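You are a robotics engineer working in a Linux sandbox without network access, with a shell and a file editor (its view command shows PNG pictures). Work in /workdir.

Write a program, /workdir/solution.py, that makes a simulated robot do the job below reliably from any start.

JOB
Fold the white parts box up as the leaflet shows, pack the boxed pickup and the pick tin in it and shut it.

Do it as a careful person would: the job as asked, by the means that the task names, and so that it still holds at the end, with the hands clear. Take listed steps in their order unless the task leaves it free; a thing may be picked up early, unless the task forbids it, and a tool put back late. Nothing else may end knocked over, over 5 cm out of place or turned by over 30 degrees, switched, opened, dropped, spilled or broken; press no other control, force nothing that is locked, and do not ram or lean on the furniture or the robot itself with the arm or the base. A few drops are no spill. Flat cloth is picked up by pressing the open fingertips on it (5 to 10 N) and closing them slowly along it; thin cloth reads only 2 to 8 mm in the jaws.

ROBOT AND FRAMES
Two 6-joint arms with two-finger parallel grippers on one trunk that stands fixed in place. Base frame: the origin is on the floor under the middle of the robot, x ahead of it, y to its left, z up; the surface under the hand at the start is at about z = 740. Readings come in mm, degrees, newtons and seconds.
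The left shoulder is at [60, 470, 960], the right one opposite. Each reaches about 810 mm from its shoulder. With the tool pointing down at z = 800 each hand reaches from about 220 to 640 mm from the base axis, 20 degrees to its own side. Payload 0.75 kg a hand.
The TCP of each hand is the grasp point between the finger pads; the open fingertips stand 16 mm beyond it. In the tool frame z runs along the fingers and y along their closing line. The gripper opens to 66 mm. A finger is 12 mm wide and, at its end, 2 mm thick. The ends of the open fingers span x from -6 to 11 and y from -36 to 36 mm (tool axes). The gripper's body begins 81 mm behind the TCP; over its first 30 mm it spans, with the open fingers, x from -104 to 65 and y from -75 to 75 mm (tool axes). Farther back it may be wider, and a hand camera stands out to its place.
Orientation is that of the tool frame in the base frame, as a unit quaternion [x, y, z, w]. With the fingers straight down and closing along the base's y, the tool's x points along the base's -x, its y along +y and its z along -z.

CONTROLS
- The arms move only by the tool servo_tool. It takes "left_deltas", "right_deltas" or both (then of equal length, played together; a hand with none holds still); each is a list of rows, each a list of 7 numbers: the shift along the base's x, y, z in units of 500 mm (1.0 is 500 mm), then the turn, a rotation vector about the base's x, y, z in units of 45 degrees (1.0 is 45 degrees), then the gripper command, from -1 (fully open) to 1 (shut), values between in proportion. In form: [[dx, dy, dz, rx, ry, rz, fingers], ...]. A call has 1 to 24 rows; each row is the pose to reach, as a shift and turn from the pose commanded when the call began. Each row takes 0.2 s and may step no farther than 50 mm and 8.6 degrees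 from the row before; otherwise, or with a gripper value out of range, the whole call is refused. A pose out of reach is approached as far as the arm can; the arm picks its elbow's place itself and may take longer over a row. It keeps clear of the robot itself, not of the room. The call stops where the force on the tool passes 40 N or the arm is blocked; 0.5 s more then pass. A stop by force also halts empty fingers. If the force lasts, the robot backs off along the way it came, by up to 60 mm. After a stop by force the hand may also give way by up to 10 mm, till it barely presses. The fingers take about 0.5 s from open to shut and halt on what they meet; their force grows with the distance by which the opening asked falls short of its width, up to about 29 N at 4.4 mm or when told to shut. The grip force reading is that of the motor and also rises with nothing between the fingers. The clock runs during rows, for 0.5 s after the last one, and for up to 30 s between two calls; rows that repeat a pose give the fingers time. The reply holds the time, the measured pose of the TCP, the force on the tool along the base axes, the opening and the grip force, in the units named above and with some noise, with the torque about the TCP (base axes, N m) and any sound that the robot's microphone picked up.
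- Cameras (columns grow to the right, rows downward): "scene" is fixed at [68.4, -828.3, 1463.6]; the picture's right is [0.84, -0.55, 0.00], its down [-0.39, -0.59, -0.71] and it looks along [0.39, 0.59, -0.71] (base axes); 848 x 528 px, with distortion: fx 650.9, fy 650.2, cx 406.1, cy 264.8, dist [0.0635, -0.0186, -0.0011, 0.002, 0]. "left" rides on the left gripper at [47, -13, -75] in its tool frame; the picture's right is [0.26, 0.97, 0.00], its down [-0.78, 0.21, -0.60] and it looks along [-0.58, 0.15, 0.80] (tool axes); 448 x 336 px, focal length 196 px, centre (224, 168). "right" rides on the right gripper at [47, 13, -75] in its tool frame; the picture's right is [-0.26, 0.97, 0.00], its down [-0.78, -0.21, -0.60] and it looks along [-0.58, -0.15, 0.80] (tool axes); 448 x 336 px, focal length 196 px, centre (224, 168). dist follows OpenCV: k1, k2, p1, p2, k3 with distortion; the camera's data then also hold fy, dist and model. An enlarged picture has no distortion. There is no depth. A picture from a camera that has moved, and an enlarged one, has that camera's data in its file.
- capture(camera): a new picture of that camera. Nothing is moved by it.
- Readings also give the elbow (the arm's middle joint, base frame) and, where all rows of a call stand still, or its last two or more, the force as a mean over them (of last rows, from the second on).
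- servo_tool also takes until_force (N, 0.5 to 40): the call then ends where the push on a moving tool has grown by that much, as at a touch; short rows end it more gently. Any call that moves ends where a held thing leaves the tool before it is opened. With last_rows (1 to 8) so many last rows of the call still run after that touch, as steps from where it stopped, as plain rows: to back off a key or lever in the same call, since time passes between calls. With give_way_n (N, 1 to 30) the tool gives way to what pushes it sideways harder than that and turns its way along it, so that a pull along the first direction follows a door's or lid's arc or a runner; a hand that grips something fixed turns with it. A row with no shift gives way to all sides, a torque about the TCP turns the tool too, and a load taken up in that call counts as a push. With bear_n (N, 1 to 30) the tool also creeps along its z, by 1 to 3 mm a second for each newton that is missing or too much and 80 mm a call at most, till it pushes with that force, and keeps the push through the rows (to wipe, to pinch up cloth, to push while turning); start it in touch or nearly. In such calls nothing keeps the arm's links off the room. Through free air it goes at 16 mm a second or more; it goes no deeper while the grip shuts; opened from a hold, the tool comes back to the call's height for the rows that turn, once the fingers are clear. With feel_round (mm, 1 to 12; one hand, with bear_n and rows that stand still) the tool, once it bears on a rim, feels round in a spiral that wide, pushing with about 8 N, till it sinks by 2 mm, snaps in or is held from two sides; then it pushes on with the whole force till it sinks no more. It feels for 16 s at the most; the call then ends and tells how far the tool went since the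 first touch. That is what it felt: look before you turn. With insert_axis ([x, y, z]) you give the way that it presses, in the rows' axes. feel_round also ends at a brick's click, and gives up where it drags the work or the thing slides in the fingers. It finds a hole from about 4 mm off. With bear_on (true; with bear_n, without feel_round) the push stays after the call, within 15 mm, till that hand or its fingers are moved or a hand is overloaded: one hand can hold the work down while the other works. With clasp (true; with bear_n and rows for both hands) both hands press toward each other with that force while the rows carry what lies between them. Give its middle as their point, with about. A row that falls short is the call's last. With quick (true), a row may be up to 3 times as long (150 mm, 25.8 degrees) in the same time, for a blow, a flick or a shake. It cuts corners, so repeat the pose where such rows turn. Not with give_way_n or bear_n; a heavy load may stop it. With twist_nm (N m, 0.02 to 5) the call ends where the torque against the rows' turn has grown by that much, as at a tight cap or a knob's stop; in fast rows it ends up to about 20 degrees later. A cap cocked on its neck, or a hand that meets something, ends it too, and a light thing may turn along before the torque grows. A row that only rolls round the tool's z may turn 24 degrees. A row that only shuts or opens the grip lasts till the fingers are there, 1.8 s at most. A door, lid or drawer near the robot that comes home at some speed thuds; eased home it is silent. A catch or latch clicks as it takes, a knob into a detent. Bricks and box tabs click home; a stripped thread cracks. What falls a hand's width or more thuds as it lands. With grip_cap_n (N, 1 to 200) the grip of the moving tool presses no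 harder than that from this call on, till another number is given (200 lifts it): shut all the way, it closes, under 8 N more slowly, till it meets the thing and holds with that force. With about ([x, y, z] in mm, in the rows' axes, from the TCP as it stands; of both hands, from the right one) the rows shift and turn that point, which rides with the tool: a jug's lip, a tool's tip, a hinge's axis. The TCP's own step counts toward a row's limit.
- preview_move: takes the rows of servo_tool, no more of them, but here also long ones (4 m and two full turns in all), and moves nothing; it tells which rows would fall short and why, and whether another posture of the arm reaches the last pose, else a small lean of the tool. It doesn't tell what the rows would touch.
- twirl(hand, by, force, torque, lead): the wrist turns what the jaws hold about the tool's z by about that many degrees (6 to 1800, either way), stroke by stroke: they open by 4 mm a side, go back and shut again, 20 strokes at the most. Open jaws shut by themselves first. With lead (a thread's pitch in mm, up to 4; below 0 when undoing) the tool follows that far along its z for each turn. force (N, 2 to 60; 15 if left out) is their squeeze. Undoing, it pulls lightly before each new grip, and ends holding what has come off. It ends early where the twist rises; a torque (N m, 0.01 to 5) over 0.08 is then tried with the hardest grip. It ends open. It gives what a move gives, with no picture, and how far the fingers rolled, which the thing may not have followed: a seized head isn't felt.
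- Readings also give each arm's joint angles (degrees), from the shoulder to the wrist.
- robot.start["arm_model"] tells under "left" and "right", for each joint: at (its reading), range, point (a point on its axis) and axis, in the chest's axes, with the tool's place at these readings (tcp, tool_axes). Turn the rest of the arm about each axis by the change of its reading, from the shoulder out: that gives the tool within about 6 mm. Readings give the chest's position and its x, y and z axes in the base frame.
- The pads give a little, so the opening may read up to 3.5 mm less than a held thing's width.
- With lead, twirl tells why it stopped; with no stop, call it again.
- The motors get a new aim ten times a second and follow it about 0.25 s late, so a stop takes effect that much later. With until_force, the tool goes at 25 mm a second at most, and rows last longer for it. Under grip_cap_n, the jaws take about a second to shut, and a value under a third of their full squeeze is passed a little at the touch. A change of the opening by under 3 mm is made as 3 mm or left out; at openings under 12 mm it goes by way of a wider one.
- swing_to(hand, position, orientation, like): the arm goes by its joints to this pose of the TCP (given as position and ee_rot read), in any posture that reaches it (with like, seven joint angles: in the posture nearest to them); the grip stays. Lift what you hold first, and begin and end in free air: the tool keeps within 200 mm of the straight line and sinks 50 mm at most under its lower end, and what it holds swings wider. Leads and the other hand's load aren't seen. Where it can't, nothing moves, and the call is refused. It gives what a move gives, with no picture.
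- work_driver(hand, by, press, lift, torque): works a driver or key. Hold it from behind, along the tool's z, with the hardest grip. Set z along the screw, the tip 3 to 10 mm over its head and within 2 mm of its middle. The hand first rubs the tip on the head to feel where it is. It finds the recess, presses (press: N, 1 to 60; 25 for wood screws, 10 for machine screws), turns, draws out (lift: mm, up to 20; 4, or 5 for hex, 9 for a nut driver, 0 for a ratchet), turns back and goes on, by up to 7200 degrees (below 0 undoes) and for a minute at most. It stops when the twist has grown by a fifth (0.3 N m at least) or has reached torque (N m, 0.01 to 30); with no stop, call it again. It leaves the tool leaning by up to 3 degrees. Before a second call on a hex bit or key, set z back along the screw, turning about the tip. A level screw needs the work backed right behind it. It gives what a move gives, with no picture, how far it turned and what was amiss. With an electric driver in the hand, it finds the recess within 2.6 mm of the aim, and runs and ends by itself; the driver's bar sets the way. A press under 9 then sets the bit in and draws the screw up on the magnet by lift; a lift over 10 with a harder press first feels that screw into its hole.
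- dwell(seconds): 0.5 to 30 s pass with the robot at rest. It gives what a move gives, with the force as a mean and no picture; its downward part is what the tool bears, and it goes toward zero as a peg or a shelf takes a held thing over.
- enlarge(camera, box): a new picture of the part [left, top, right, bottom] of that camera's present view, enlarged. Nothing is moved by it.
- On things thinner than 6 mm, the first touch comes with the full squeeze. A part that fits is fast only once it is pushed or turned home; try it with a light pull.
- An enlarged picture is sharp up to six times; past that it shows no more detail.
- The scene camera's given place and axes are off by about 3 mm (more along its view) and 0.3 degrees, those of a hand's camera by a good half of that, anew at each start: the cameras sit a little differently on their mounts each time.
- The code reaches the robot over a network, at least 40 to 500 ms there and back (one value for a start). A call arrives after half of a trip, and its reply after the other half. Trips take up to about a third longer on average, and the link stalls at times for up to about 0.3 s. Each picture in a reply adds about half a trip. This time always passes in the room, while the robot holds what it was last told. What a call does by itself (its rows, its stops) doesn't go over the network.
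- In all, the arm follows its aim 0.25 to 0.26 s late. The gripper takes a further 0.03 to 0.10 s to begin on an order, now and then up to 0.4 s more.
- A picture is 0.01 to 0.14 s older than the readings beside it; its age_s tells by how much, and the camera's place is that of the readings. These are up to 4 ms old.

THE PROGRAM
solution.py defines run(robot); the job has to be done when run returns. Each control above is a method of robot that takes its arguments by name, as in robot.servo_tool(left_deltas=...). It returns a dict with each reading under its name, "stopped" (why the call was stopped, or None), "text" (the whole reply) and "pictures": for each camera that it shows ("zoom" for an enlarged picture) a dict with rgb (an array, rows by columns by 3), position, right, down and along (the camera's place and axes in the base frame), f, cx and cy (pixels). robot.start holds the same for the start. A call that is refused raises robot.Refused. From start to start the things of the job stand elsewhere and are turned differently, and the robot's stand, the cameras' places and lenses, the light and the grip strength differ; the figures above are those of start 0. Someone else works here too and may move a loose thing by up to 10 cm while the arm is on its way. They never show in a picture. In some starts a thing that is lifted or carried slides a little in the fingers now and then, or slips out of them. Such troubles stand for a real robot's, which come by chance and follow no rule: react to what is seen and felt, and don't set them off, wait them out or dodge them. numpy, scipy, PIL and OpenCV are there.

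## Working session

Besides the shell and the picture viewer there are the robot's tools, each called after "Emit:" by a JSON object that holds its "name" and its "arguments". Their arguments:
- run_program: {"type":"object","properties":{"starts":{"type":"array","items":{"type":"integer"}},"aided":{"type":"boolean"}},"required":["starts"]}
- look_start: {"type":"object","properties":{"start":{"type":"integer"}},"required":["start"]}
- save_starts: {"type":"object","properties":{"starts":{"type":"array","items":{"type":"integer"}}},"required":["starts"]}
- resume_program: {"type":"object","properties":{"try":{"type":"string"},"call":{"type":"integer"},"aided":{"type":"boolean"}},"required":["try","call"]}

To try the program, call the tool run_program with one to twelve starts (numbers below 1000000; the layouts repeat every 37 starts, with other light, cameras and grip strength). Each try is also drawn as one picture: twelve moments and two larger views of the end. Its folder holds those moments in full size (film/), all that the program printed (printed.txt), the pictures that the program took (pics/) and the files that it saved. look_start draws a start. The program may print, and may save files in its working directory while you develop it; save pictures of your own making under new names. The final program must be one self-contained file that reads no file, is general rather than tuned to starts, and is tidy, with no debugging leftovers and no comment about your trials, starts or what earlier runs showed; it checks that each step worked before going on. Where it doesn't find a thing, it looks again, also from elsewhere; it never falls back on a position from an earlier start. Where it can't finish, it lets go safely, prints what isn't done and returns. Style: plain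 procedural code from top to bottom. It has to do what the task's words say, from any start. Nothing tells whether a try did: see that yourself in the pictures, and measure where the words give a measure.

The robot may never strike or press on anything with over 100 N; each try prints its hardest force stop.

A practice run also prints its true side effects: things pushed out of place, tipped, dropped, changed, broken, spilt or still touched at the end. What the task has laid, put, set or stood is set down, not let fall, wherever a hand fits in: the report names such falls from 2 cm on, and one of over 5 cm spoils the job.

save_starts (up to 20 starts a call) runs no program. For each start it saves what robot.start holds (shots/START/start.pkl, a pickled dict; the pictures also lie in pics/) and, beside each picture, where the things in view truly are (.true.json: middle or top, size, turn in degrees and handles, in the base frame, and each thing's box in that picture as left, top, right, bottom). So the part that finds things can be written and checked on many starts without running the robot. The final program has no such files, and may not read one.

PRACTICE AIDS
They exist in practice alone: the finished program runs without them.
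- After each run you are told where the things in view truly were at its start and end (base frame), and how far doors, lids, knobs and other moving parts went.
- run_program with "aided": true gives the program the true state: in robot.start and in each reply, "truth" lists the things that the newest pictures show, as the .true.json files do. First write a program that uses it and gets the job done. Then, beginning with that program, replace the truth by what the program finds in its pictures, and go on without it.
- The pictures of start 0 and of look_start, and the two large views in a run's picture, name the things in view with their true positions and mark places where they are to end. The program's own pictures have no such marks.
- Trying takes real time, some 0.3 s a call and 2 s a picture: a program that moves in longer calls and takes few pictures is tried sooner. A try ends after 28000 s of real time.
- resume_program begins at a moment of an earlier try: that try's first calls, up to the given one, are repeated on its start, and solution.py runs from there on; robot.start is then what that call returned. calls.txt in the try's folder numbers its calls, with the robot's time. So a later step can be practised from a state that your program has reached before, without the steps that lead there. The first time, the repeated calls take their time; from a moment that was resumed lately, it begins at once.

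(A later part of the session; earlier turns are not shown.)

Emit:
{"name": "run_program", "arguments": {"starts": [156,149,158,161,151,157], "aided": true}}

```text
start 156: the program ran to its end; ended at 2420 s after 982 calls; force stops 1, the hardest at 40 N; side effects: none; picture: runs/070_start156/film.png
truly, at the start (base frame, mm): white parts box middle [423.0, -282.0, 741.0], turned 169.0 degrees; boxed pickup middle [350.0, 32.0, 750.0], turned 159.0 degrees; white parts box inside top [423.0, -284.0, 743.0], turned 169.0 degrees; pick tin middle [304.0, -63.0, 749.0], turned -84.0 degrees; white parts box right front ear middle [334.0, -155.0, 741.0], turned to -0.0 degrees (shut 90.0, open 0.0); white parts box inner wall middle [455.0, -120.0, 741.0], turned to -0.0 degrees (shut 90.0, open 0.0); white parts box wall top middle [449.0, -148.0, 741.0], turned to -0.0 degrees (shut 90.0, open 0.0); white parts box front wall middle [444.0, -177.0, 741.0], turned to -0.0 degrees (shut 90.0, open 0.0); white parts box right side middle [313.0, -260.0, 741.0], turned to -0.0 degrees (shut 90.0, open 0.0); white parts box back wall middle [403.0, -387.0, 741.0], turned to -0.0 degrees (shut 90.0, open 0.0); white parts box right back ear middle [293.0, -365.0, 741.0], turned to 0.0 degrees (shut 90.0, open 0.0); white parts box lid middle [383.0, -487.0, 741.0], turned to 0.0 degrees (shut 90.0, open 0.0); white parts box right lid wing middle [283.0, -471.0, 741.0], turned to 0.0 degrees (shut 90.0, open 0.0); white parts box left back ear middle [513.0, -408.0, 741.0], turned to 0.0 degrees (shut 90.0, open 0.0); white parts box left lid wing middle [482.0, -510.0, 741.0], turned to 0.0 degrees (shut 90.0, open 0.0); green power plug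 middle [383.0, 288.0, 745.0], turned -90.0 degrees
truly, at the end (base frame, mm): white parts box middle [384.0, 14.0, 741.0], turned -172.0 degrees; boxed pickup middle [350.0, -2.0, 753.0], turned -82.0 degrees; pick tin middle [425.0, 24.0, 752.0], turned 127.0 degrees; green power plug middle [383.0, 288.0, 745.0], turned -90.0 degrees; bush nut middle [241.0, -655.0, 753.0], turned -90.0 degrees; bush nut middle [241.0, -697.0, 753.0], turned -90.0 degrees; peg board middle [224.0, -760.0, 749.0], turned -90.0 degrees; bush nut middle [241.0, -739.0, 753.0], turned -90.0 degrees; wiring chart middle [686.0, 600.0, 873.0], turned -90.0 degrees; white parts box wall top middle [373.0, 92.0, 792.0], turned to 94.2 degrees (shut 90.0, open 0.0); white parts box front wall middle [373.0, 95.0, 767.0], turned to 89.5 degrees (shut 90.0, open 0.0); white parts box inner wall middle [374.0, 88.0, 767.0], turned to 85.0 degrees (shut 90.0, open 0.0)
truly, parts that move: white parts box right front ear turns from 90 (shut) to 0 (open) degrees: -0 at the start, -70.1 to 172 on the way, 89.6 at the end; white parts box inner wall turns from 90 (shut) to 0 (open) degrees: -0 at the start, -0 to 109.3 on the way, 85 at the end; white parts box wall top turns from 90 (shut) to 0 (open) degrees: -0 at the start, -0.3 to 97.1 on the way, 94.2 at the end; white parts box front wall turns from 90 (shut) to 0 (open) degrees: -0 at the start, -0.2 to 90.1 on the way, 89.5 at the end; white parts box right side turns from 90 (shut) to 0 (open) degrees: -0 at the start, -0 to 161 on the way, 91.2 at the end; white parts box back wall turns from 90 (shut) to 0 (open) degrees: -0 at the start, -0.5 to 90.7 on the way, 44.1 at the end; white parts box right back ear turns from 90 (shut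) to 0 (open) degrees: 0 at the start, -70.3 to 172 on the way, 94 at the end; white parts box lid turns from 90 (shut) to 0 (open) degrees: 0 at the start, -0.3 to 42.5 on the way, 18.2 at the end
shut: the lid does not go over
shut: the box is nowhere to be seen
shut: the box is not where it was
shut: the box is not where it was
Not done: shut

start 149: the program ran to its end; ended at 1864 s after 820 calls; force stops 1, the hardest at 40 N; side effects: none; picture: runs/070_start149/film.png
truly, at the start (base frame, mm): white parts box middle [272.0, -65.0, 741.0], turned -168.0 degrees; boxed pickup middle [474.0, 171.0, 750.0], turned 11.0 degrees; white parts box inside top [272.0, -66.0, 743.0], turned -168.0 degrees; pick tin middle [357.0, 183.0, 749.0], turned 129.0 degrees; green power plug middle [383.0, 288.0, 745.0], turned -90.0 degrees; white parts box back wall middle [295.0, -170.0, 741.0], turned to -0.0 degrees (shut 90.0, open 0.0); white parts box left side middle [382.0, -41.0, 741.0], turned to 0.0 degrees (shut 90.0, open 0.0); white parts box front wall middle [250.0, 40.0, 741.0], turned to -0.0 degrees (shut 90.0, open 0.0); white parts box right side middle [162.0, -88.0, 741.0], turned to -0.0 degrees (shut 90.0, open 0.0); green power lead middle [290.0, 321.0, 743.0]; white parts box left back ear middle [404.0, -146.0, 741.0], turned to 0.0 degrees (shut 90.0, open 0.0); green power plug middle [383.0, 352.0, 745.0], turned -90.0 degrees; white parts box right back ear middle [185.0, -193.0, 741.0], turned to 0.0 degrees (shut 90.0, open 0.0); white parts box wall top middle [244.0, 68.0, 741.0], turned to -0.0 degrees (shut 90.0, open 0.0); white parts box left front ear middle [359.0, 64.0, 741.0], turned to -0.0 degrees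 (shut 90.0, open 0.0); white parts box inner wall middle [238.0, 96.0, 741.0], turned to -0.0 degrees (shut 90.0, open 0.0)
truly, at the end (base frame, mm): white parts box middle [410.0, -37.0, 741.0], turned 175.0 degrees; white parts box inside top [410.0, -39.0, 743.0], turned 175.0 degrees; red jack plug middle [373.0, 427.0, 747.0], turned -90.0 degrees; green power plug middle [383.0, 352.0, 745.0], turned -90.0 degrees; green power lead middle [290.0, 321.0, 743.0]; bush nut middle [241.0, -655.0, 753.0], turned -90.0 degrees; green power plug middle [383.0, 288.0, 745.0], turned -90.0 degrees; bush nut middle [241.0, -697.0, 753.0], turned -90.0 degrees; peg board middle [224.0, -760.0, 749.0], turned -90.0 degrees; white parts box right back ear middle [346.0, -111.0, 767.0], turned to 89.5 degrees (shut 90.0, open 0.0); white parts box back wall middle [404.0, -120.0, 767.0], turned to 87.7 degrees (shut 90.0, open 0.0); wiring chart middle [686.0, 600.0, 873.0], turned -90.0 degrees
truly, parts that move: white parts box back wall turns from 90 (shut) to 0 (open) degrees: -0 at the start, -0.3 to 90.6 on the way, 87.7 at the end; white parts box left side turns from 90 (shut) to 0 (open) degrees: 0 at the start, 0 to 153.5 on the way, 89.8 at the end; white parts box front wall turns from 90 (shut) to 0 (open) degrees: -0 at the start, -0.2 to 90.4 on the way, 89.5 at the end; white parts box right side turns from 90 (shut) to 0 (open) degrees: -0 at the start, -0 to 159.9 on the way, 89.8 at the end; white parts box left back ear turns from 90 (shut) to 0 (open) degrees: 0 at the start, -44.8 to 172 on the way, 89.5 at the end; white parts box right back ear turns from 90 (shut) to 0 (open) degrees: 0 at the start, -66 to 172 on the way, 89.5 at the end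; white parts box wall top turns from 90 (shut) to 0 (open) degrees: -0 at the start, -0.2 to 97.1 on the way, 94.6 at the end; white parts box left front ear turns from 90 (shut) to 0 (open) degrees: -0 at the start, -44.5 to 172 on the way, 89.6 at the end
The box is folded, packed and shut.

start 158: the program ran to its end; ended at 1721 s after 805 calls; force stops 0; side effects: none; picture: runs/070_start158/film.png
truly, at the start (base frame, mm): white parts box middle [404.0, -153.0, 741.0], turned -150.0 degrees; boxed pickup middle [451.0, 82.0, 750.0], turned 46.0 degrees; white parts box inside top [405.0, -155.0, 743.0], turned -150.0 degrees; pick tin middle [447.0, 220.0, 749.0], turned 73.0 degrees; white parts box right side middle [307.0, -209.0, 741.0], turned to -0.0 degrees (shut 90.0, open 0.0); white parts box back wall middle [458.0, -246.0, 741.0], turned to -0.0 degrees (shut 90.0, open 0.0); white parts box right back ear middle [360.0, -302.0, 741.0], turned to 0.0 degrees (shut 90.0, open 0.0); white parts box front wall middle [351.0, -60.0, 741.0], turned to -0.0 degrees (shut 90.0, open 0.0); white parts box right front ear middle [253.0, -116.0, 741.0], turned to -0.0 degrees (shut 90.0, open 0.0); white parts box wall top middle [336.0, -35.0, 741.0], turned to -0.0 degrees (shut 90.0, open 0.0); white parts box left side middle [501.0, -97.0, 741.0], turned to 0.0 degrees (shut 90.0, open 0.0); white parts box inner wall middle [322.0, -10.0, 741.0], turned to -0.0 degrees (shut 90.0, open 0.0); white parts box left back ear middle [554.0, -190.0, 741.0], turned to 0.0 degrees (shut 90.0, open 0.0); white parts box left front ear middle [448.0, -4.0, 741.0], turned to -0.0 degrees (shut 90.0, open 0.0); white parts box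 lid middle [509.0, -334.0, 741.0], turned to 0.0 degrees (shut 90.0, open 0.0); white parts box right lid wing middle [422.0, -388.0, 741.0], turned to 0.0 degrees (shut 90.0, open 0.0)
truly, at the end (base frame, mm): white parts box middle [393.0, -44.0, 741.0], turned 180.0 degrees; white parts box inside top [393.0, -45.0, 743.0], turned 180.0 degrees; bush nut middle [341.0, -697.0, 753.0], turned -90.0 degrees; bush nut middle [341.0, -655.0, 753.0], turned -90.0 degrees; red jack plug middle [473.0, 427.0, 747.0], turned -90.0 degrees; green power lead middle [390.0, 321.0, 743.0]; peg board middle [324.0, -760.0, 749.0], turned -90.0 degrees; green power plug middle [483.0, 352.0, 745.0], turned -90.0 degrees; green power plug middle [483.0, 288.0, 745.0], turned -90.0 degrees; machine head middle [327.0, -933.0, 759.0], turned 90.0 degrees; machine head middle [327.0, -988.0, 759.0], turned 90.0 degrees; machine head middle [327.0, -1043.0, 759.0], turned 90.0 degrees
truly, parts that move: white parts box right side turns from 90 (shut) to 0 (open) degrees: -0 at the start, -0 to 160.4 on the way, 91 at the end; white parts box back wall turns from 90 (shut) to 0 (open) degrees: -0 at the start, -0.6 to 90.6 on the way, 87.7 at the end; white parts box right back ear turns from 90 (shut) to 0 (open) degrees: 0 at the start, -68.6 to 172 on the way, 89.5 at the end; white parts box front wall turns from 90 (shut) to 0 (open) degrees: -0 at the start, -0.2 to 90.5 on the way, 89.5 at the end; white parts box right front ear turns from 90 (shut) to 0 (open) degrees: -0 at the start, -68.5 to 172 on the way, 89.6 at the end; white parts box wall top turns from 90 (shut) to 0 (open) degrees: -0 at the start, -0 to 97.9 on the way, 94.5 at the end; white parts box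 left side turns from 90 (shut) to 0 (open) degrees: 0 at the start, 0 to 154 on the way, 89.8 at the end; white parts box inner wall turns from 90 (shut) to 0 (open) degrees: -0 at the start, -0.2 to 112.5 on the way, 84.6 at the end
The box is folded, packed and shut.

start 161: the program ran to its end; ended at 1498 s after 726 calls; force stops 0; side effects: none; picture: runs/070_start161/film.png
truly, at the start (base frame, mm): white parts box middle [442.0, -96.0, 741.0], turned -178.0 degrees; boxed pickup middle [490.0, 226.0, 750.0], turned 31.0 degrees; white parts box inside top [442.0, -97.0, 743.0], turned -178.0 degrees; pick tin middle [384.0, 149.0, 749.0], turned 83.0 degrees; green power lead middle [390.0, 371.0, 743.0]; green power plug middle [483.0, 338.0, 745.0], turned -90.0 degrees; white parts box inner wall middle [437.0, 69.0, 741.0], turned to -0.0 degrees (shut 90.0, open 0.0); green power plug middle [483.0, 402.0, 745.0], turned -90.0 degrees; white parts box wall top middle [438.0, 40.0, 741.0], turned to -0.0 degrees (shut 90.0, open 0.0); white parts box right front ear middle [327.0, 8.0, 741.0], turned to -0.0 degrees (shut 90.0, open 0.0); white parts box right side middle [330.0, -100.0, 741.0], turned to 0.0 degrees (shut 90.0, open 0.0); white parts box front wall middle [439.0, 12.0, 741.0], turned to -0.0 degrees (shut 90.0, open 0.0); red jack plug middle [473.0, 477.0, 747.0], turned -90.0 degrees; white parts box right back ear middle [334.0, -206.0, 741.0], turned to 0.0 degrees (shut 90.0, open 0.0); white parts box left front ear middle [551.0, 16.0, 741.0], turned to -0.0 degrees (shut 90.0, open 0.0); white parts box back wall middle [446.0, -203.0, 741.0], turned to -0.0 degrees (shut 90.0, open 0.0)
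truly, at the end (base frame, mm): white parts box middle [388.0, 51.0, 741.0], turned -179.0 degrees; boxed pickup middle [355.0, 36.0, 753.0], turned 91.0 degrees; white parts box inside top [388.0, 49.0, 743.0], turned -179.0 degrees; pick tin middle [429.0, 54.0, 752.0], turned 26.0 degrees; bush nut middle [341.0, -605.0, 753.0], turned -90.0 degrees; green power lead middle [390.0, 371.0, 743.0]; red jack plug middle [473.0, 477.0, 747.0], turned -90.0 degrees; bush nut middle [341.0, -647.0, 753.0], turned -90.0 degrees; green power plug middle [483.0, 402.0, 745.0], turned -90.0 degrees; white parts box lid flap middle [394.0, -199.0, 877.0], turned to 56.6 degrees (shut 90.0, open 0.0); bush nut middle [341.0, -689.0, 753.0], turned -90.0 degrees; green power plug middle [483.0, 338.0, 745.0], turned -90.0 degrees; peg board middle [324.0, -710.0, 749.0], turned -90.0 degrees; white parts box right lid wing middle [311.0, -130.0, 831.0], turned to 92.8 degrees (shut 90.0, open 0.0); white parts box lid middle [392.0, -136.0, 813.0], turned to -0.1 degrees (shut 90.0, open 0.0); white parts box wall top middle [386.0, 129.0, 792.0], turned to 91.7 degrees (shut 90.0, open 0.0)
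truly, parts that move: white parts box inner wall turns from 90 (shut) to 0 (open) degrees: -0 at the start, -0.2 to 108.6 on the way, 87.5 at the end; white parts box wall top turns from 90 (shut) to 0 (open) degrees: -0 at the start, -0 to 97.2 on the way, 91.7 at the end; white parts box right front ear turns from 90 (shut) to 0 (open) degrees: -0 at the start, -72.5 to 172 on the way, 89.6 at the end; white parts box right side turns from 90 (shut) to 0 (open) degrees: 0 at the start, 0 to 161.6 on the way, 90.7 at the end; white parts box front wall turns from 90 (shut) to 0 (open) degrees: -0 at the start, -0.1 to 90.6 on the way, 89.5 at the end; white parts box right back ear turns from 90 (shut) to 0 (open) degrees: 0 at the start, -72.7 to 172 on the way, 90.4 at the end; white parts box left front ear turns from 90 (shut) to 0 (open) degrees: -0 at the start, -44.8 to 172 on the way, 89.6 at the end; white parts box back wall turns from 90 (shut) to 0 (open) degrees: -0 at the start, -0.3 to 90.5 on the way, 34.3 at the end
shut: the lid does not go over
shut: the lid is down, but its flap is not tucked in
shut: the lid is down, but its flap is not tucked in
shut: the lid is down, but its flap is not tucked in
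Not done: shut

start 151: the program ran to its end; ended at 1667 s after 784 calls; force stops 0; side effects: none; picture: runs/070_start151/film.png
truly, at the start (base frame, mm): white parts box middle [468.0, -124.0, 741.0], turned 176.0 degrees; boxed pickup middle [490.0, 246.0, 750.0], turned 40.0 degrees; white parts box inside top [468.0, -125.0, 743.0], turned 176.0 degrees; pick tin middle [615.0, 80.0, 749.0], turned -16.0 degrees; white parts box right front ear middle [363.0, -9.0, 741.0], turned to -0.0 degrees (shut 90.0, open 0.0); white parts box right side middle [356.0, -117.0, 741.0], turned to -0.0 degrees (shut 90.0, open 0.0); white parts box inner wall middle [478.0, 41.0, 741.0], turned to -0.0 degrees (shut 90.0, open 0.0); white parts box wall top middle [477.0, 12.0, 741.0], turned to -0.0 degrees (shut 90.0, open 0.0); white parts box right back ear middle [350.0, -223.0, 741.0], turned to 0.0 degrees (shut 90.0, open 0.0); white parts box front wall middle [475.0, -16.0, 741.0], turned to -0.0 degrees (shut 90.0, open 0.0); white parts box back wall middle [461.0, -231.0, 741.0], turned to -0.0 degrees (shut 90.0, open 0.0); green power lead middle [440.0, 421.0, 743.0]; white parts box right lid wing middle [353.0, -329.0, 741.0], turned to 0.0 degrees (shut 90.0, open 0.0); green power plug middle [533.0, 388.0, 745.0], turned -90.0 degrees; white parts box left front ear middle [587.0, -23.0, 741.0], turned to -0.0 degrees (shut 90.0, open 0.0); white parts box lid middle [455.0, -332.0, 741.0], turned to 0.0 degrees (shut 90.0, open 0.0)
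truly, at the end (base frame, mm): white parts box middle [404.0, -44.0, 741.0], turned -177.0 degrees; white parts box inside top [404.0, -45.0, 743.0], turned -177.0 degrees; bush nut middle [391.0, -555.0, 753.0], turned -90.0 degrees; bush nut middle [391.0, -597.0, 753.0], turned -90.0 degrees; green power lead middle [440.0, 421.0, 743.0]; peg board middle [374.0, -660.0, 749.0], turned -90.0 degrees; red jack plug middle [523.0, 527.0, 747.0], turned -90.0 degrees; green power plug middle [533.0, 452.0, 745.0], turned -90.0 degrees; green power plug middle [533.0, 388.0, 745.0], turned -90.0 degrees; white parts box back wall middle [407.0, -126.0, 767.0], turned to 87.7 degrees (shut 90.0, open 0.0); machine head middle [376.0, -833.0, 759.0], turned 90.0 degrees
truly, parts that move: white parts box right front ear turns from 90 (shut) to 0 (open) degrees: -0 at the start, -69.3 to 172 on the way, 89.6 at the end; white parts box right side turns from 90 (shut) to 0 (open) degrees: -0 at the start, -0 to 160.3 on the way, 90.9 at the end; white parts box inner wall turns from 90 (shut) to 0 (open) degrees: -0 at the start, -0 to 110.2 on the way, 85.1 at the end; white parts box wall top turns from 90 (shut) to 0 (open) degrees: -0 at the start, -0.2 to 97.6 on the way, 94.1 at the end; white parts box right back ear turns from 90 (shut) to 0 (open) degrees: 0 at the start, -69.5 to 172 on the way, 89.5 at the end; white parts box front wall turns from 90 (shut) to 0 (open) degrees: -0 at the start, -0.1 to 90.6 on the way, 89.5 at the end; white parts box back wall turns from 90 (shut) to 0 (open) degrees: -0 at the start, -0.2 to 90.6 on the way, 87.7 at the end; white parts box right lid wing turns from 90 (shut) to 0 (open) degrees: 0 at the start, 0 to 172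 on the way, 92.6 at the end
The box is folded, packed and shut.

start 157: the program ran to its end; ended at 1649 s after 768 calls; force stops 1, the hardest at 40 N; side effects: none; picture: runs/070_start157/film.png
truly, at the start (base frame, mm): white parts box middle [406.0, -213.0, 741.0], turned -171.0 degrees; boxed pickup middle [608.0, 135.0, 750.0], turned -8.0 degrees; white parts box inside top [406.0, -215.0, 743.0], turned -171.0 degrees; pick tin middle [423.0, 111.0, 749.0], turned -96.0 degrees; white parts box back wall middle [423.0, -319.0, 741.0], turned to -0.0 degrees (shut 90.0, open 0.0); white parts box right back ear middle [312.0, -336.0, 741.0], turned to 0.0 degrees (shut 90.0, open 0.0); white parts box right side middle [295.0, -231.0, 741.0], turned to -0.0 degrees (shut 90.0, open 0.0); white parts box lid middle [439.0, -420.0, 741.0], turned to 0.0 degrees (shut 90.0, open 0.0); white parts box right lid wing middle [339.0, -439.0, 741.0], turned to 0.0 degrees (shut 90.0, open 0.0); white parts box left back ear middle [533.0, -301.0, 741.0], turned to 0.0 degrees (shut 90.0, open 0.0); white parts box left side middle [517.0, -196.0, 741.0], turned to 0.0 degrees (shut 90.0, open 0.0); white parts box front wall middle [389.0, -107.0, 741.0], turned to -0.0 degrees (shut 90.0, open 0.0); white parts box right front ear middle [279.0, -124.0, 741.0], turned to -0.0 degrees (shut 90.0, open 0.0); white parts box left lid wing middle [540.0, -407.0, 741.0], turned to 0.0 degrees (shut 90.0, open 0.0); white parts box wall top middle [385.0, -79.0, 741.0], turned to -0.0 degrees (shut 90.0, open 0.0); white parts box left front ear middle [500.0, -89.0, 741.0], turned to -0.0 degrees (shut 90.0, open 0.0)
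truly, at the end (base frame, mm): white parts box middle [388.0, -41.0, 741.0], turned -180.0 degrees; white parts box inside top [388.0, -43.0, 743.0], turned -180.0 degrees; red jack plug middle [473.0, 427.0, 747.0], turned -90.0 degrees; green power lead middle [390.0, 321.0, 743.0]; bush nut middle [341.0, -655.0, 753.0], turned -90.0 degrees; green power plug middle [483.0, 352.0, 745.0], turned -90.0 degrees; bush nut middle [341.0, -697.0, 753.0], turned -90.0 degrees; green power plug middle [483.0, 288.0, 745.0], turned -90.0 degrees; bush nut middle [341.0, -739.0, 753.0], turned -90.0 degrees; peg board middle [324.0, -760.0, 749.0], turned -90.0 degrees; white parts box right back ear middle [330.0, -120.0, 767.0], turned to 89.5 degrees (shut 90.0, open 0.0); white parts box back wall middle [388.0, -123.0, 767.0], turned to 87.7 degrees (shut 90.0, open 0.0)
truly, parts that move: white parts box back wall turns from 90 (shut) to 0 (open) degrees: -0 at the start, -0.4 to 90.6 on the way, 87.7 at the end; white parts box right back ear turns from 90 (shut) to 0 (open) degrees: 0 at the start, -50.6 to 172 on the way, 89.5 at the end; white parts box right side turns from 90 (shut) to 0 (open) degrees: -0 at the start, -0 to 155.2 on the way, 89.7 at the end; white parts box lid turns from 90 (shut) to 0 (open) degrees: 0 at the start, -0.5 to 94.8 on the way, 94.8 at the end; white parts box right lid wing turns from 90 (shut) to 0 (open) degrees: 0 at the start, 0 to 172 on the way, 92.6 at the end; white parts box left back ear turns from 90 (shut) to 0 (open) degrees: 0 at the start, -58.3 to 172 on the way, 89.5 at the end; white parts box left side turns from 90 (shut) to 0 (open) degrees: 0 at the start, 0 to 157.7 on the way, 90 at the end; white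 parts box front wall turns from 90 (shut) to 0 (open) degrees: -0 at the start, -0.1 to 90.5 on the way, 89.5 at the end
The box is folded, packed and shut.
```

```bash
cd /workdir; awk '/STEP shut/{f=1} f' runs/070_start161/log.txt | cut -c1-260; grep CHECKPOINT runs/070_start161/log.txt runs/070_start156/log.txt
```

```text
STEP shut 0
  slide [389.8   4.7   0.6] [392. -55.   0.] {'right': 25}
  look130 r87/127  box=[389.5   3.9   0.7] off=[-4.5 -0.1  0.7]
  slid r #650 tip=[  -1.3 -214.9    4.7] miss=[1.6 1.  0.4] F=[2 0 6] w=0.0/6.5 | box=398,-43,0 t0
  look131 s359/363  box=[395.  -43.    0.8] off=[-3.  -0.   0.8]
  choose left margin 24 
  look132 l128/148  box=[394.2 -42.1   0.8] off=[-3.8  0.9  0.8]
  hold l #658 tip=[-37.1 -12.9  27.5] miss=[-1.7  0.2 -0.1] F=[ 2 -5 12] w=0.0/1.5 | 
  choose right margin 15 (1, 10)
  look133 r142/173  box=[393.3 -41.4   0.7] off=[-4.7  0.6  0.7]
    . r #662 tip=[  -1.5 -300.1   23.6] miss=[-1.5  1.1 -2. ] F=[-2 -1  3] w=36.3/0.1 | 
    . r #663 tip=[  -1.1 -295.2   12.6] miss=[-1.1 -0.  -2.6] F=[-2 -1  1] w=28.1/0.1 | 
    . r #664 tip=[   0.3 -293.5   13.1] miss=[ 0.3  1.7 -2.1] F=[-1  0  4] w=2.2/16.6 | 
  look134 s136/142 r56/71 s279/294 r128/157 B=23~1(25) L=2~2(-0) P=57~1(57) box=[394.4 -43.1   0.4] off=[-2.6 -0.1  0.4]
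  choose left margin 25 
  look135 l294/322  box=[393.7 -41.9   0.4] off=[-3.3  1.1  0.4]
    . l #679 tip=[-3.7 73.3 55. ] miss=[-3.7 -4.2  0.5] F=[ 2 -1 15] w=65.9/0.1 | B=25 P=57
CHECKPOINT raised call 679
  choose right margin 25 (1, -10)
    . r #682 tip=[  -1.9 -258.3   78.2] miss=[-1.9 -2.5  2.2] F=[ 3  0 -3] w=0.0/7.9 | B=27
    . r #683 tip=[  -0.8 -199.1  132.5] miss=[-0.8  1.2  2.8] F=[ 0 -1 -2] w=0.0/8.0 | B=48 L=4
    . r #684 tip=[  -1.9 -150.7  152.7] miss=[-1.9  1.5  2.1] F=[ 0 -1 -3] w=11.1/0.1 | B=63 L=6
    . r #685 tip=[  -1.4 -106.1  140.6] miss=[-1.4  1.6  2. ] F=[-3 -2  2] w=41.4/0.0 | B=77 L=8
    . r #686 tip=[ -2.8 -76.6 111.9] miss=[-2.8  0.3 -0.9] F=[-4 -3  2] w=65.9/0.0 | B=90
    . r #687 tip=[ -5.  -57.2  92.9] miss=[-5.   1.3 -0.8] F=[-3 -2  2] w=65.9/0.1 | Ebf=92 B=62 L=3 box=390,31,0 t0
    . r #688 tip=[ -4.1 -52.1  83.7] miss=[-4.1  1.4 -1.5] F=[ 0 -1  0] w=62.9/0.2 | B=58 box=389,43,1 t0
    . r #689 tip=[ -3.5 -45.9  76.2] miss=[-3.5  1.8 -2.4] F=[-2 -2  1] w=59.9/0.0 | 
  choose left margin 22 (-1, 10)
  look136 NOFIT s35/142 l31/108 B=90~2(59) L=60~2(3) box=[393.7 -41.9   0.4] off=[  4.7 -84.9  -0.6]
FAILED the lid does not go over 
STEP shut 1
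  look137 NOFIT s29/43 B=90~2(34) L=60~2(-0) P=57~1(57) box=[393.7 -41.9   0.4] off=[  5.7 -92.9  -0.6]
  locate scene [(0.66, array([ 381. , -112.7,  -89.3])), (0.61, array([377.9, 222.4,  91.7])), (0.58, array([384.4,  51.7,   2. ]))]
  look138 s49/56 s105/211 B=82~2(34) L=58~3(-0) P=39~4(57) box=[ 380.9 -112.7  -89.4] off=[  -7.1 -163.7  -90.4] BAD
  look139 NOFIT s93/210 L=58~3(-0) P=39~4(57) box=[ 380.9 -112.7  -89.4] off=[  -7.1 -163.7  -90.4]
   glide miss 9.6
  contents [0, 0]
  contents [0, 0]
FAILED the lid is down, but its flap is not tucked in 
STEP shut 2
  look142 s47/65 s82/196 B=86~5(34) L=52~5(-0) P=28~5(57) box=[ 382.3 -113.   -88.3] off=[  -5.7 -164.   -89.3] BAD
  contents [0, 0]
   glide miss 8.7
  contents [0, 0]
FAILED the lid is down, but its flap is not tucked in 
STEP shut 3
  look145 s48/66 s86/212 B=82~5(34) L=56~5(-0) P=24~5(57) box=[ 386.3 -112.9  -87.6] off=[  -1.7 -163.9  -88.6] BAD
  contents [0, 0]
  contents [0, 0]
FAILED the lid is down, but its flap is not tucked in 
runs/070_start161/log.txt:CHECKPOINT get_ready call 39
runs/070_start161/log.txt:CHECKPOINT raise_sides call 196
runs/070_start161/log.txt:CHECKPOINT turn_ears_in call 307
runs/070_start161/log.txt:CHECKPOINT curled call 345
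runs/070_start161/log.txt:CHECKPOINT broken call 376
runs/070_start161/log.txt:CHECKPOINT close_front call 426
runs/070_start161/log.txt:CHECKPOINT raise_wings_and_flap call 576
runs/070_start161/log.txt:CHECKPOINT pack call 641
runs/070_start161/log.txt:CHECKPOINT raised call 679
runs/070_start156/log.txt:CHECKPOINT get_ready call 42
runs/070_start156/log.txt:CHECKPOINT raise_sides call 339
runs/070_start156/log.txt:CHECKPOINT turn_ears_in call 479
runs/070_start156/log.txt:CHECKPOINT curled call 528
runs/070_start156/log.txt:CHECKPOINT broken call 610
runs/070_start156/log.txt:CHECKPOINT close_front call 661
runs/070_start156/log.txt:CHECKPOINT raise_wings_and_flap call 830
runs/070_start156/log.txt:CHECKPOINT pack call 884
runs/070_start156/log.txt:CHECKPOINT raised call 925
```

```bash
cd /workdir; cat src/h_lid.py
```

```text
# ---------------------------------------------------------------- shutting the lid

def hold_contents(hand):
    """The closed fingertips press on the packed pickup, so that the rear of the box does not rise with the lid."""
    point = in_box(item_corners('pickup', PLACES['pickup'])[1::2].mean(0))
    options = [(cost + abs(np.degrees(np.arccos(-R[2, 2])) - 36) / 2, R) for cost, R in postures(hand, point)]
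    R = choose(hand, options, lambda R: [(point, R, tip_of(), 0)], frames_with(back=75, lid=25))
    touch_down(hand, point, R, lowest_tip(R), 0, 11)
    rep('  hold', hand)  # DEV


def hold_front_wall(hand):
    """Both tips of the open fingers press on the top of the front wall, leaning away from the lid's path."""
    point = np.array([0, 77.5, 54.5])
    options = [(abs(lean - 48) / 2, turn(-lean, 0, 0) @ turn(0, 0, yaw) @ DOWN) for lean in (42, 48, 54) for yaw in (90, -90)]
    R = choose(hand, options, lambda R: [(point, R, tip_of(), FULL)], frames_with(back=90, lid=56))
    touch_down(hand, point, R, lowest_tip(R), FULL, 11)
    follow(hand, [(point, R, lowest_tip(R), FULL, -14 * UP - 2.5 * FRONTWARD)])


def raise_lid(hand):
    """Take the flap by its faces and swing the lid up, pulled straight so that the back wall's crease gives."""
    now = np.array([angle('back'), angle('lid'), angle('flap')])
    goal = np.array([min(74, 137 - now[2]), 10, now[2] - 12])

    def pose(option, part, gap, pull=0., away=0.):
        back, lid, flap = now + part * (goal - now)
        frames = frames_with(back=back, lid=lid, flap=flap)
        axes, shift = frames['flap']
        R = leaning(-FRONTWARD, option[0], 90 - back - lid - flap, option[1])
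        return axes @ [0, -303 - away, 0] + shift, R, tip_of(), gap, -pull * frames['lid'][0][:, 1]

    option = choose(hand, SIDEWAYS, lambda option: [pose(option, part, 30)[:4] for part in (0, .25, .5, .75, 1)])
    fly(hand, *pose(option, 0, 36, 0, 40)[:4], check=True)
    follow(hand, [pose(option, 0, 36, 0, 12), pose(option, 0, 28), pose(option, 0, 0)], grip_cap_n=14)
    if play({hand: through(hand, [pose(option, part, 0, 3) for part in np.r_[1:8, 6:2:-1] / 7], 10)}):
        play({hand: through(hand, [pose(option, 3 / 7, 44)], 10)})
    point, R = tool_in_box(hand, tip_of())
    play({hand: line(hand, above(hand, point - 70 * R[:, 2], R, tip_of(), 0), R, tip_of(), 44, pace=14)})
    measure(hand, back=(-2, 32, 56), lid=(-8, 0, max(28, now[1])), flap=(20, now[2] - 3, now[2] + 8))


def push_lid_over(hand):
    """One fingertip pushes the lid over from behind, and the other comes to back the rear wall."""
    def pose(option, back, lid, along, force=0., off=0.):
        axes, shift = frames_with(back=back, lid=lid)['lid']
        point = axes @ [0, -134 - along, -HALF_CARD] + shift - off * FRONTWARD
        across, up = point[1] + 83.1, point[2] - 30
        if back < 90:
            lean, gap = 52, np.interp(back, [45, 75], [0, FULL]) * (along > 20)
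        else:
            lean, gap = min(55, np.degrees(np.arctan2(up, across))), min(FULL, np.hypot(up, across))
        return point, leaning(-FRONTWARD, option[0], lean, option[1]), tip_of(gap, option[0]), gap, force * axes[:, 2]

    now = angle('back'), angle('lid')
    stages = [(35, 18, 124, .5), (50, 22, 115, .7), (64, 25, 90, 1), (78, 28, 62, 1.3), (90, 32, 46, 2), (90, 44, 42, 2)]
    stages = [stage for stage in stages if sum(stage[:2]) > sum(now) + 10]
    if now[0] < 80 and now[1] > 30:      # bent any further, the lid would set its wings on the ears: push at its crease
        stages = [(back, now[1], 4, 3) for back in (60, 70, 80, 89) if back > now[0]] + [(90, now[1], 18, 1)]
    stages.append((90, max(56, now[1]), 42, 2))
    along = min(128, stages[0][2] + 10)
    stages = [(*now, along, 0, 45), (*now, along, 0, 10)] + stages
    option = choose(hand, SIDEWAYS, lambda option: [pose(option, *stage)[:4] for stage in stages[::2] + stages[-1:]],
                    frames_with(back=90, lid=90))
    fly(hand, *pose(option, *stages[0])[:4], height=150)
    follow(hand, [pose(option, *stage) for stage in stages[1:]])
    point, _, tip = pose(option, *stages[-1])[:3]
    reached = tool_in_box(hand, tip)[0]
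    if np.linalg.norm(reached - point) > 15 or reached[2] > point[2] + 8:
        raise Failed('the lid does not go over')
    expect([FOLD['back'], FOLD['lid']], [90.5, 92 - np.degrees(np.arctan2(reached[2] - 53.9, reached[1] + 81.6))], 1.5)


def tuck_flap(hand):
    """One fingertip bends the flap under and the other bears on the lid; they bring it down and press it home."""
    def tuck(option, lid, flap, along, force=0., off=0., wide=False):
        frames = frames_with(back=90, lid=lid, flap=flap)
        axes, shift = frames['flap']
        point = axes @ [0, -287 - along, -HALF_CARD - off] + shift
        corner = axes @ [0, -287, 0] + shift - point
        across, top = unit([0, -1, 1]), -frames['lid'][0][:, 2]
        gap = 46 if wide else max(corner @ across + 3, (corner @ top + 2.5) / (across @ top))
        return point, leaning(FRONTWARD, option[0], 45, option[1]), tip_of(gap, -option[0]), gap, force * axes[:, 2]

    def press(option, lid, lean, gap, force=0.):
        axes, shift = frames_with(back=90, lid=lid)['lid']
        point = axes @ [0, -270, -HALF_CARD] + shift
        return point, leaning(FRONTWARD, option[0], lean, option[1]), tip_of(gap, option[0]), gap, force * axes[:, 2]

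    def reach(pose):
        follow(hand, [pose])
        if np.linalg.norm(tool_in_box(hand, pose[2])[0] - pose[0]) > 10:
            raise Failed('the flap does not go in')

    option = choose(hand, SIDEWAYS, lambda option: [tuck(option, 54, 110, 28)[:4], tuck(option, 82, 110, 15)[:4],
                                                    press(option, 90, 10, FULL)[:4]], least=-8)
    lift_off(hand)
    point, R = tuck(option, 54, angle('flap'), 28, 0, 25, True)[:2]
    way = [(115, 78, tool_in_box(hand, tip_of())[1]), (150, 95, R), (140, point[2] + 10, R)]
    glide(hand, through(hand, [(np.array([0., v, z]), axes, tip_of(), 0, NO_PUSH) for v, z, axes in way], 14))
    if not look([close_up(), photo(hand)], 6) or angle('back') + angle('lid') < 133:
        raise Failed('the lid does not go over')
    lid, fold = angle('back') + angle('lid') - 89, angle('flap')
    follow(hand, [tuck(option, lid, fold, 28, 0, 25, True)])
    follow(hand, [tuck(option, lid, flap, 28, 2, 0, True) for flap in np.linspace(fold, 111, 4)[1:]])
    follow(hand, [tuck(option, lid, 111, 28, 2), tuck(option, max(62, lid), 110, 27, 2)])
    for _ in range(4):      # the box slides back till the other hand bears it
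        before = MEAN[:2].copy()
        reach(tuck(option, 67, 110, 26, 2))
        expect([FOLD['back'], FOLD['lid'], FOLD['flap']], [88, 69, 105], [2, 4, 8])
        look([close_up(), photo(hand)], 6, {'lid': (60, 76), 'flap': (76, 124)})
        if np.linalg.norm(MEAN[:2] - before) < 3:
            break
    for lid, along in ((71, 25), (76, 21), (82, 15)):
        reach(tuck(option, lid, 110, along, 2))
    way = [press(option, *stage) for stage in ((81, 25, 28), (81, 10, 32), (82, 10, FULL), (86, 10, FULL, 2), (90, 10, FULL, 4))]
    follow(hand, way)
    NOW['tucked'] = tool_in_box(hand, way[-1][2])[0][2] < 54      # only with its flap inside does the lid sink between the walls


def contents_show():
    """Whether the colours of the packed things show from over the box."""
    origin, axes = box_pose()
    picture = view_from('left', np.array([-30., 100, 210])) or view_from('left', np.array([-60., 140, 210]))
    if not picture:
        raise Failed('the left hand cannot look at the lid')
    park('left')
    region = np.zeros(picture['grey'].shape, np.uint8)
    corners = origin + np.array([(-100, -100, 20), (100, -100, 20), (100, 110, 20), (-100, 110, 20)]) @ axes.T
    cv2.fillConvexPoly(region, np.int32(project(picture, corners)), 1)
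    log('  contents', [int((coloured(picture, ITEMS[item][0], .1) & region).sum()) for item in ITEMS]); keep('contents', picture['rgb'])  # DEV
    return any((coloured(picture, ITEMS[item][0], .1) & region).sum() > 300 for item in ITEMS)


def lid_is_slack():
    """Whether the back wall still lies, or its crease is less broken than the lid's, which would then take all the fold."""
    return angle('back') < max(12, min(angle('lid') - 5, 22))


def close_lid():
    if lid_is_slack():
        hold_contents('left')
        for _ in range(3):
            if lid_is_slack():
                raise_lid('right')
        lift_off('left')
    if lid_is_slack():
        raise Failed('the lid does not come up')
    hold_front_wall('left')
    checkpoint('raised')  # DEV
    push_lid_over('right')
    tuck_flap('left')
    expect([FOLD['back'], FOLD['lid'], FOLD['flap']], [88, 93, 87], 1.5)
    let_go()


def shut():
    if angle('back') + angle('lid') < 12:
        bring_to(LID_WORK)
        close_lid()
    elif contents_show():
        close_lid()
    if contents_show():
        raise Failed('the lid does not stay shut')
    if not NOW['tucked']:
        raise Failed('the lid is down, but its flap is not tucked in')
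```

```bash
cd /workdir; awk '/STEP shut/{f=1} f' runs/070_start156/log.txt | cut -c1-260; ls runs/070_start161 runs/070_start161/pics | tail -40
```

```text
STEP shut 0
  slide [392.7   5.9  -0.1] [392. -55.   0.] {'right': 25}
  look157 r86/148 T=88~2(93) I=92~1(87) box=[392.3   5.3  -0.1] off=[ 3.3  4.3 -0.1] BAD
  slid r #894 tip=[  -0.9 -212.4    6.6] miss=[0.6 3.1 1.1] F=[2 2 6] w=0.0/0.1 | box=392,-47,0 t0
  look158 s416/474  box=[395.2 -42.1   0. ] off=[4.2 4.9 0. ]
  choose left margin 24 
  look159 l104/149 T=88~1(92) I=92~1(87) box=[396.1 -41.4   0.2] off=[5.1 5.6 0.2] BAD
  hold l #903 tip=[-35.5 -14.7  25.7] miss=[-0.2 -0.5 -1.8] F=[ 0 -2 15] w=0.0/1.5 | 
  choose right margin 22 (1, 10)
  look160 r146/170 T=88~2(92) I=92~1(87) box=[396.1 -41.7   0.4] off=[4.1 6.3 0.4] BAD
    . r #908 tip=[  -1.7 -304.7   22.1] miss=[-1.7 -1.4 -2. ] F=[0 0 1] w=36.0/0.0 | 
    . r #909 tip=[  -0.8 -297.7   12.3] miss=[-0.8 -1.4 -2. ] F=[-1  0  2] w=27.9/0.0 | 
    . r #910 tip=[  -1.6 -296.3   12.1] miss=[-1.6  0.  -2.2] F=[-5  0  5] w=1.9/29.4 | P=54
  look161 s168/215 r63/71 s312/389 r134/153 T=87~2(92) I=93~1(87) B=26~0(26) L=-0~1(-0) P=54~1(54) box=[396.6 -43.4   0.5] off=[3.6 4.6 0.5] BAD
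  choose left margin 25 
  look162 l275/307 T=88~1(92) I=92~1(87) box=[396.4 -42.6   0.7] off=[3.4 5.4 0.7] BAD
    . l #925 tip=[-3.5 75.7 54.1] miss=[-3.5 -1.8 -0.4] F=[ 1 -1 14] w=66.0/0.1 | B=26
CHECKPOINT raised call 925
  choose right margin 25 (1, -10)
    . r #928 tip=[   0.7 -255.7   76.4] miss=[ 0.7 -0.6 -1.4] F=[ 3  0 -3] w=0.0/0.0 | B=28
    . r #929 tip=[   1.6 -200.6  129.7] miss=[ 1.6 -0.3 -0. ] F=[ 0 -1 -2] w=0.0/0.0 | B=48 L=3
    . r #930 tip=[   2.1 -152.1  151.1] miss=[2.1 0.2 0.5] F=[ 0 -1 -3] w=11.2/0.0 | B=63 L=5
    . r #931 tip=[   2.5 -107.2  137.4] miss=[ 2.5  0.5 -1.1] F=[-4 -2  2] w=41.5/0.1 | B=77 L=7
    . r #932 tip=[  2.8 -77.5 111.3] miss=[ 2.8 -0.7 -1.5] F=[-3 -3  1] w=65.4/0.2 | B=90 L=9
    . r #933 tip=[  6.8 -61.9  92. ] miss=[ 6.8 -3.4 -1.7] F=[-2 -6  3] w=65.4/0.1 | Ebn=94 L=17 box=393,-35,1 t0
    . r #934 tip=[  7.  -57.3  83.3] miss=[ 7.  -3.8 -1.9] F=[-4 -5  3] w=62.6/0.0 | L=28
    . r #935 tip=[  7.2 -51.   78.3] miss=[ 7.2 -3.4 -0.3] F=[-2 -3  4] w=59.8/0.6 | L=42
  choose left margin 7 (-1, 10)
  look163 NOFIT s5/59 l24/108 T=88~1(94) I=92~1(85) B=90~2(67) L=53~2(22) box=[396.4 -42.6   0.7] off=[ 12.4 -54.6  -6.3]
FAILED the lid does not go over 
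STEP shut 1
  look164 NOFIT s29/94 T=88~2(94) I=92~1(85) B=90~2(44) L=53~2(18) P=54~1(54) box=[396.4 -42.6   0.7] off=[ 12.4 -56.6  -7.3]
  locate scene [(0.38, array([ 652.5, -376.5,   -8.5])), (0.23, array([ 738.9, -114.1, -172.9])), (0.17, array([ 653.5, -359.2,    2. ]))]
  locate right [(0.08, array([ 387.6, -278. ,  -16. ])), (0.07, array([ 664.8, -111.7,  171.3])), (0.04, array([ 490.5, -148.5,  170.2]))]
  locate left [(0.5, array([354.5, 377.1, 177.8])), (0.46, array([352.8, 379.8, 180.2])), (0.46, array([ 352.7,  379.8, -179.6]))]
  locate right [(0.26, array([ 649.7, -408.5,   76.1])), (0.0, array([ 450., -300., -180.])), (0.0, array([ 447., -315., -180.]))]
FAILED the box is nowhere to be seen 
STEP shut 2
  look165 s43/91 s72/219 T=88~2(94) I=92~1(85) B=56~5(44) L=96~5(18) P=52~5(54) box=[395.6 -42.7   6.8] off=[ 11.6 -56.7  -1.2] BAD
  contents [3304, 1038]
  choose left margin 19 
  look167 NOFIT l59/234 T=88~2(94) I=92~2(85) B=56~5(44) L=96~5(18) box=[395.6 -42.7   6.8] off=[ 11.6 -56.7  -1.2]
  look168 NOFIT s45/163 T=88~2(94) I=92~2(85) B=56~5(44) L=96~5(18) box=[395.6 -42.7   6.8] off=[ 11.6 -56.7  -1.2]
FAILED the box is not where it was 
STEP shut 3
  look169 s44/87 s75/212 T=88~2(94) I=92~2(85) B=56~5(44) L=96~5(18) P=52~5(54) box=[395.9 -42.7   7.7] off=[ 11.9 -56.7  -0.3] BAD
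  contents [3270, 1046]
  choose left margin 18 
  look171 NOFIT l67/237 T=88~2(94) I=92~2(85) B=56~5(44) L=96~5(18) box=[395.9 -42.7   7.7] off=[ 11.9 -56.7  -0.3]
  look172 NOFIT s51/159 T=88~2(94) I=92~2(85) B=56~5(44) L=96~5(18) box=[395.9 -42.7   7.7] off=[ 11.9 -56.7  -0.3]
FAILED the box is not where it was 
705_right.json
705_right.png
712_zoom.json
712_zoom.png
714_left.json
714_left.png
720_right.json
720_right.png
730_right.json
730_right.png
731_zoom.json
731_zoom.png
735_left.json
735_left.png
754_zoom.json
754_zoom.png
755_left.json
755_left.png
760_zoom.json
760_zoom.png
761_scene.json
761_scene.png
762_zoom.json
762_zoom.png
765_left.json
765_left.png
769_left.json
769_left.png
771_zoom.json
771_zoom.png
774_left.json
774_left.png
778_left.json
778_left.png
780_zoom.json
780_zoom.png
782_left.json
782_left.png
786_left.json
786_left.png
```

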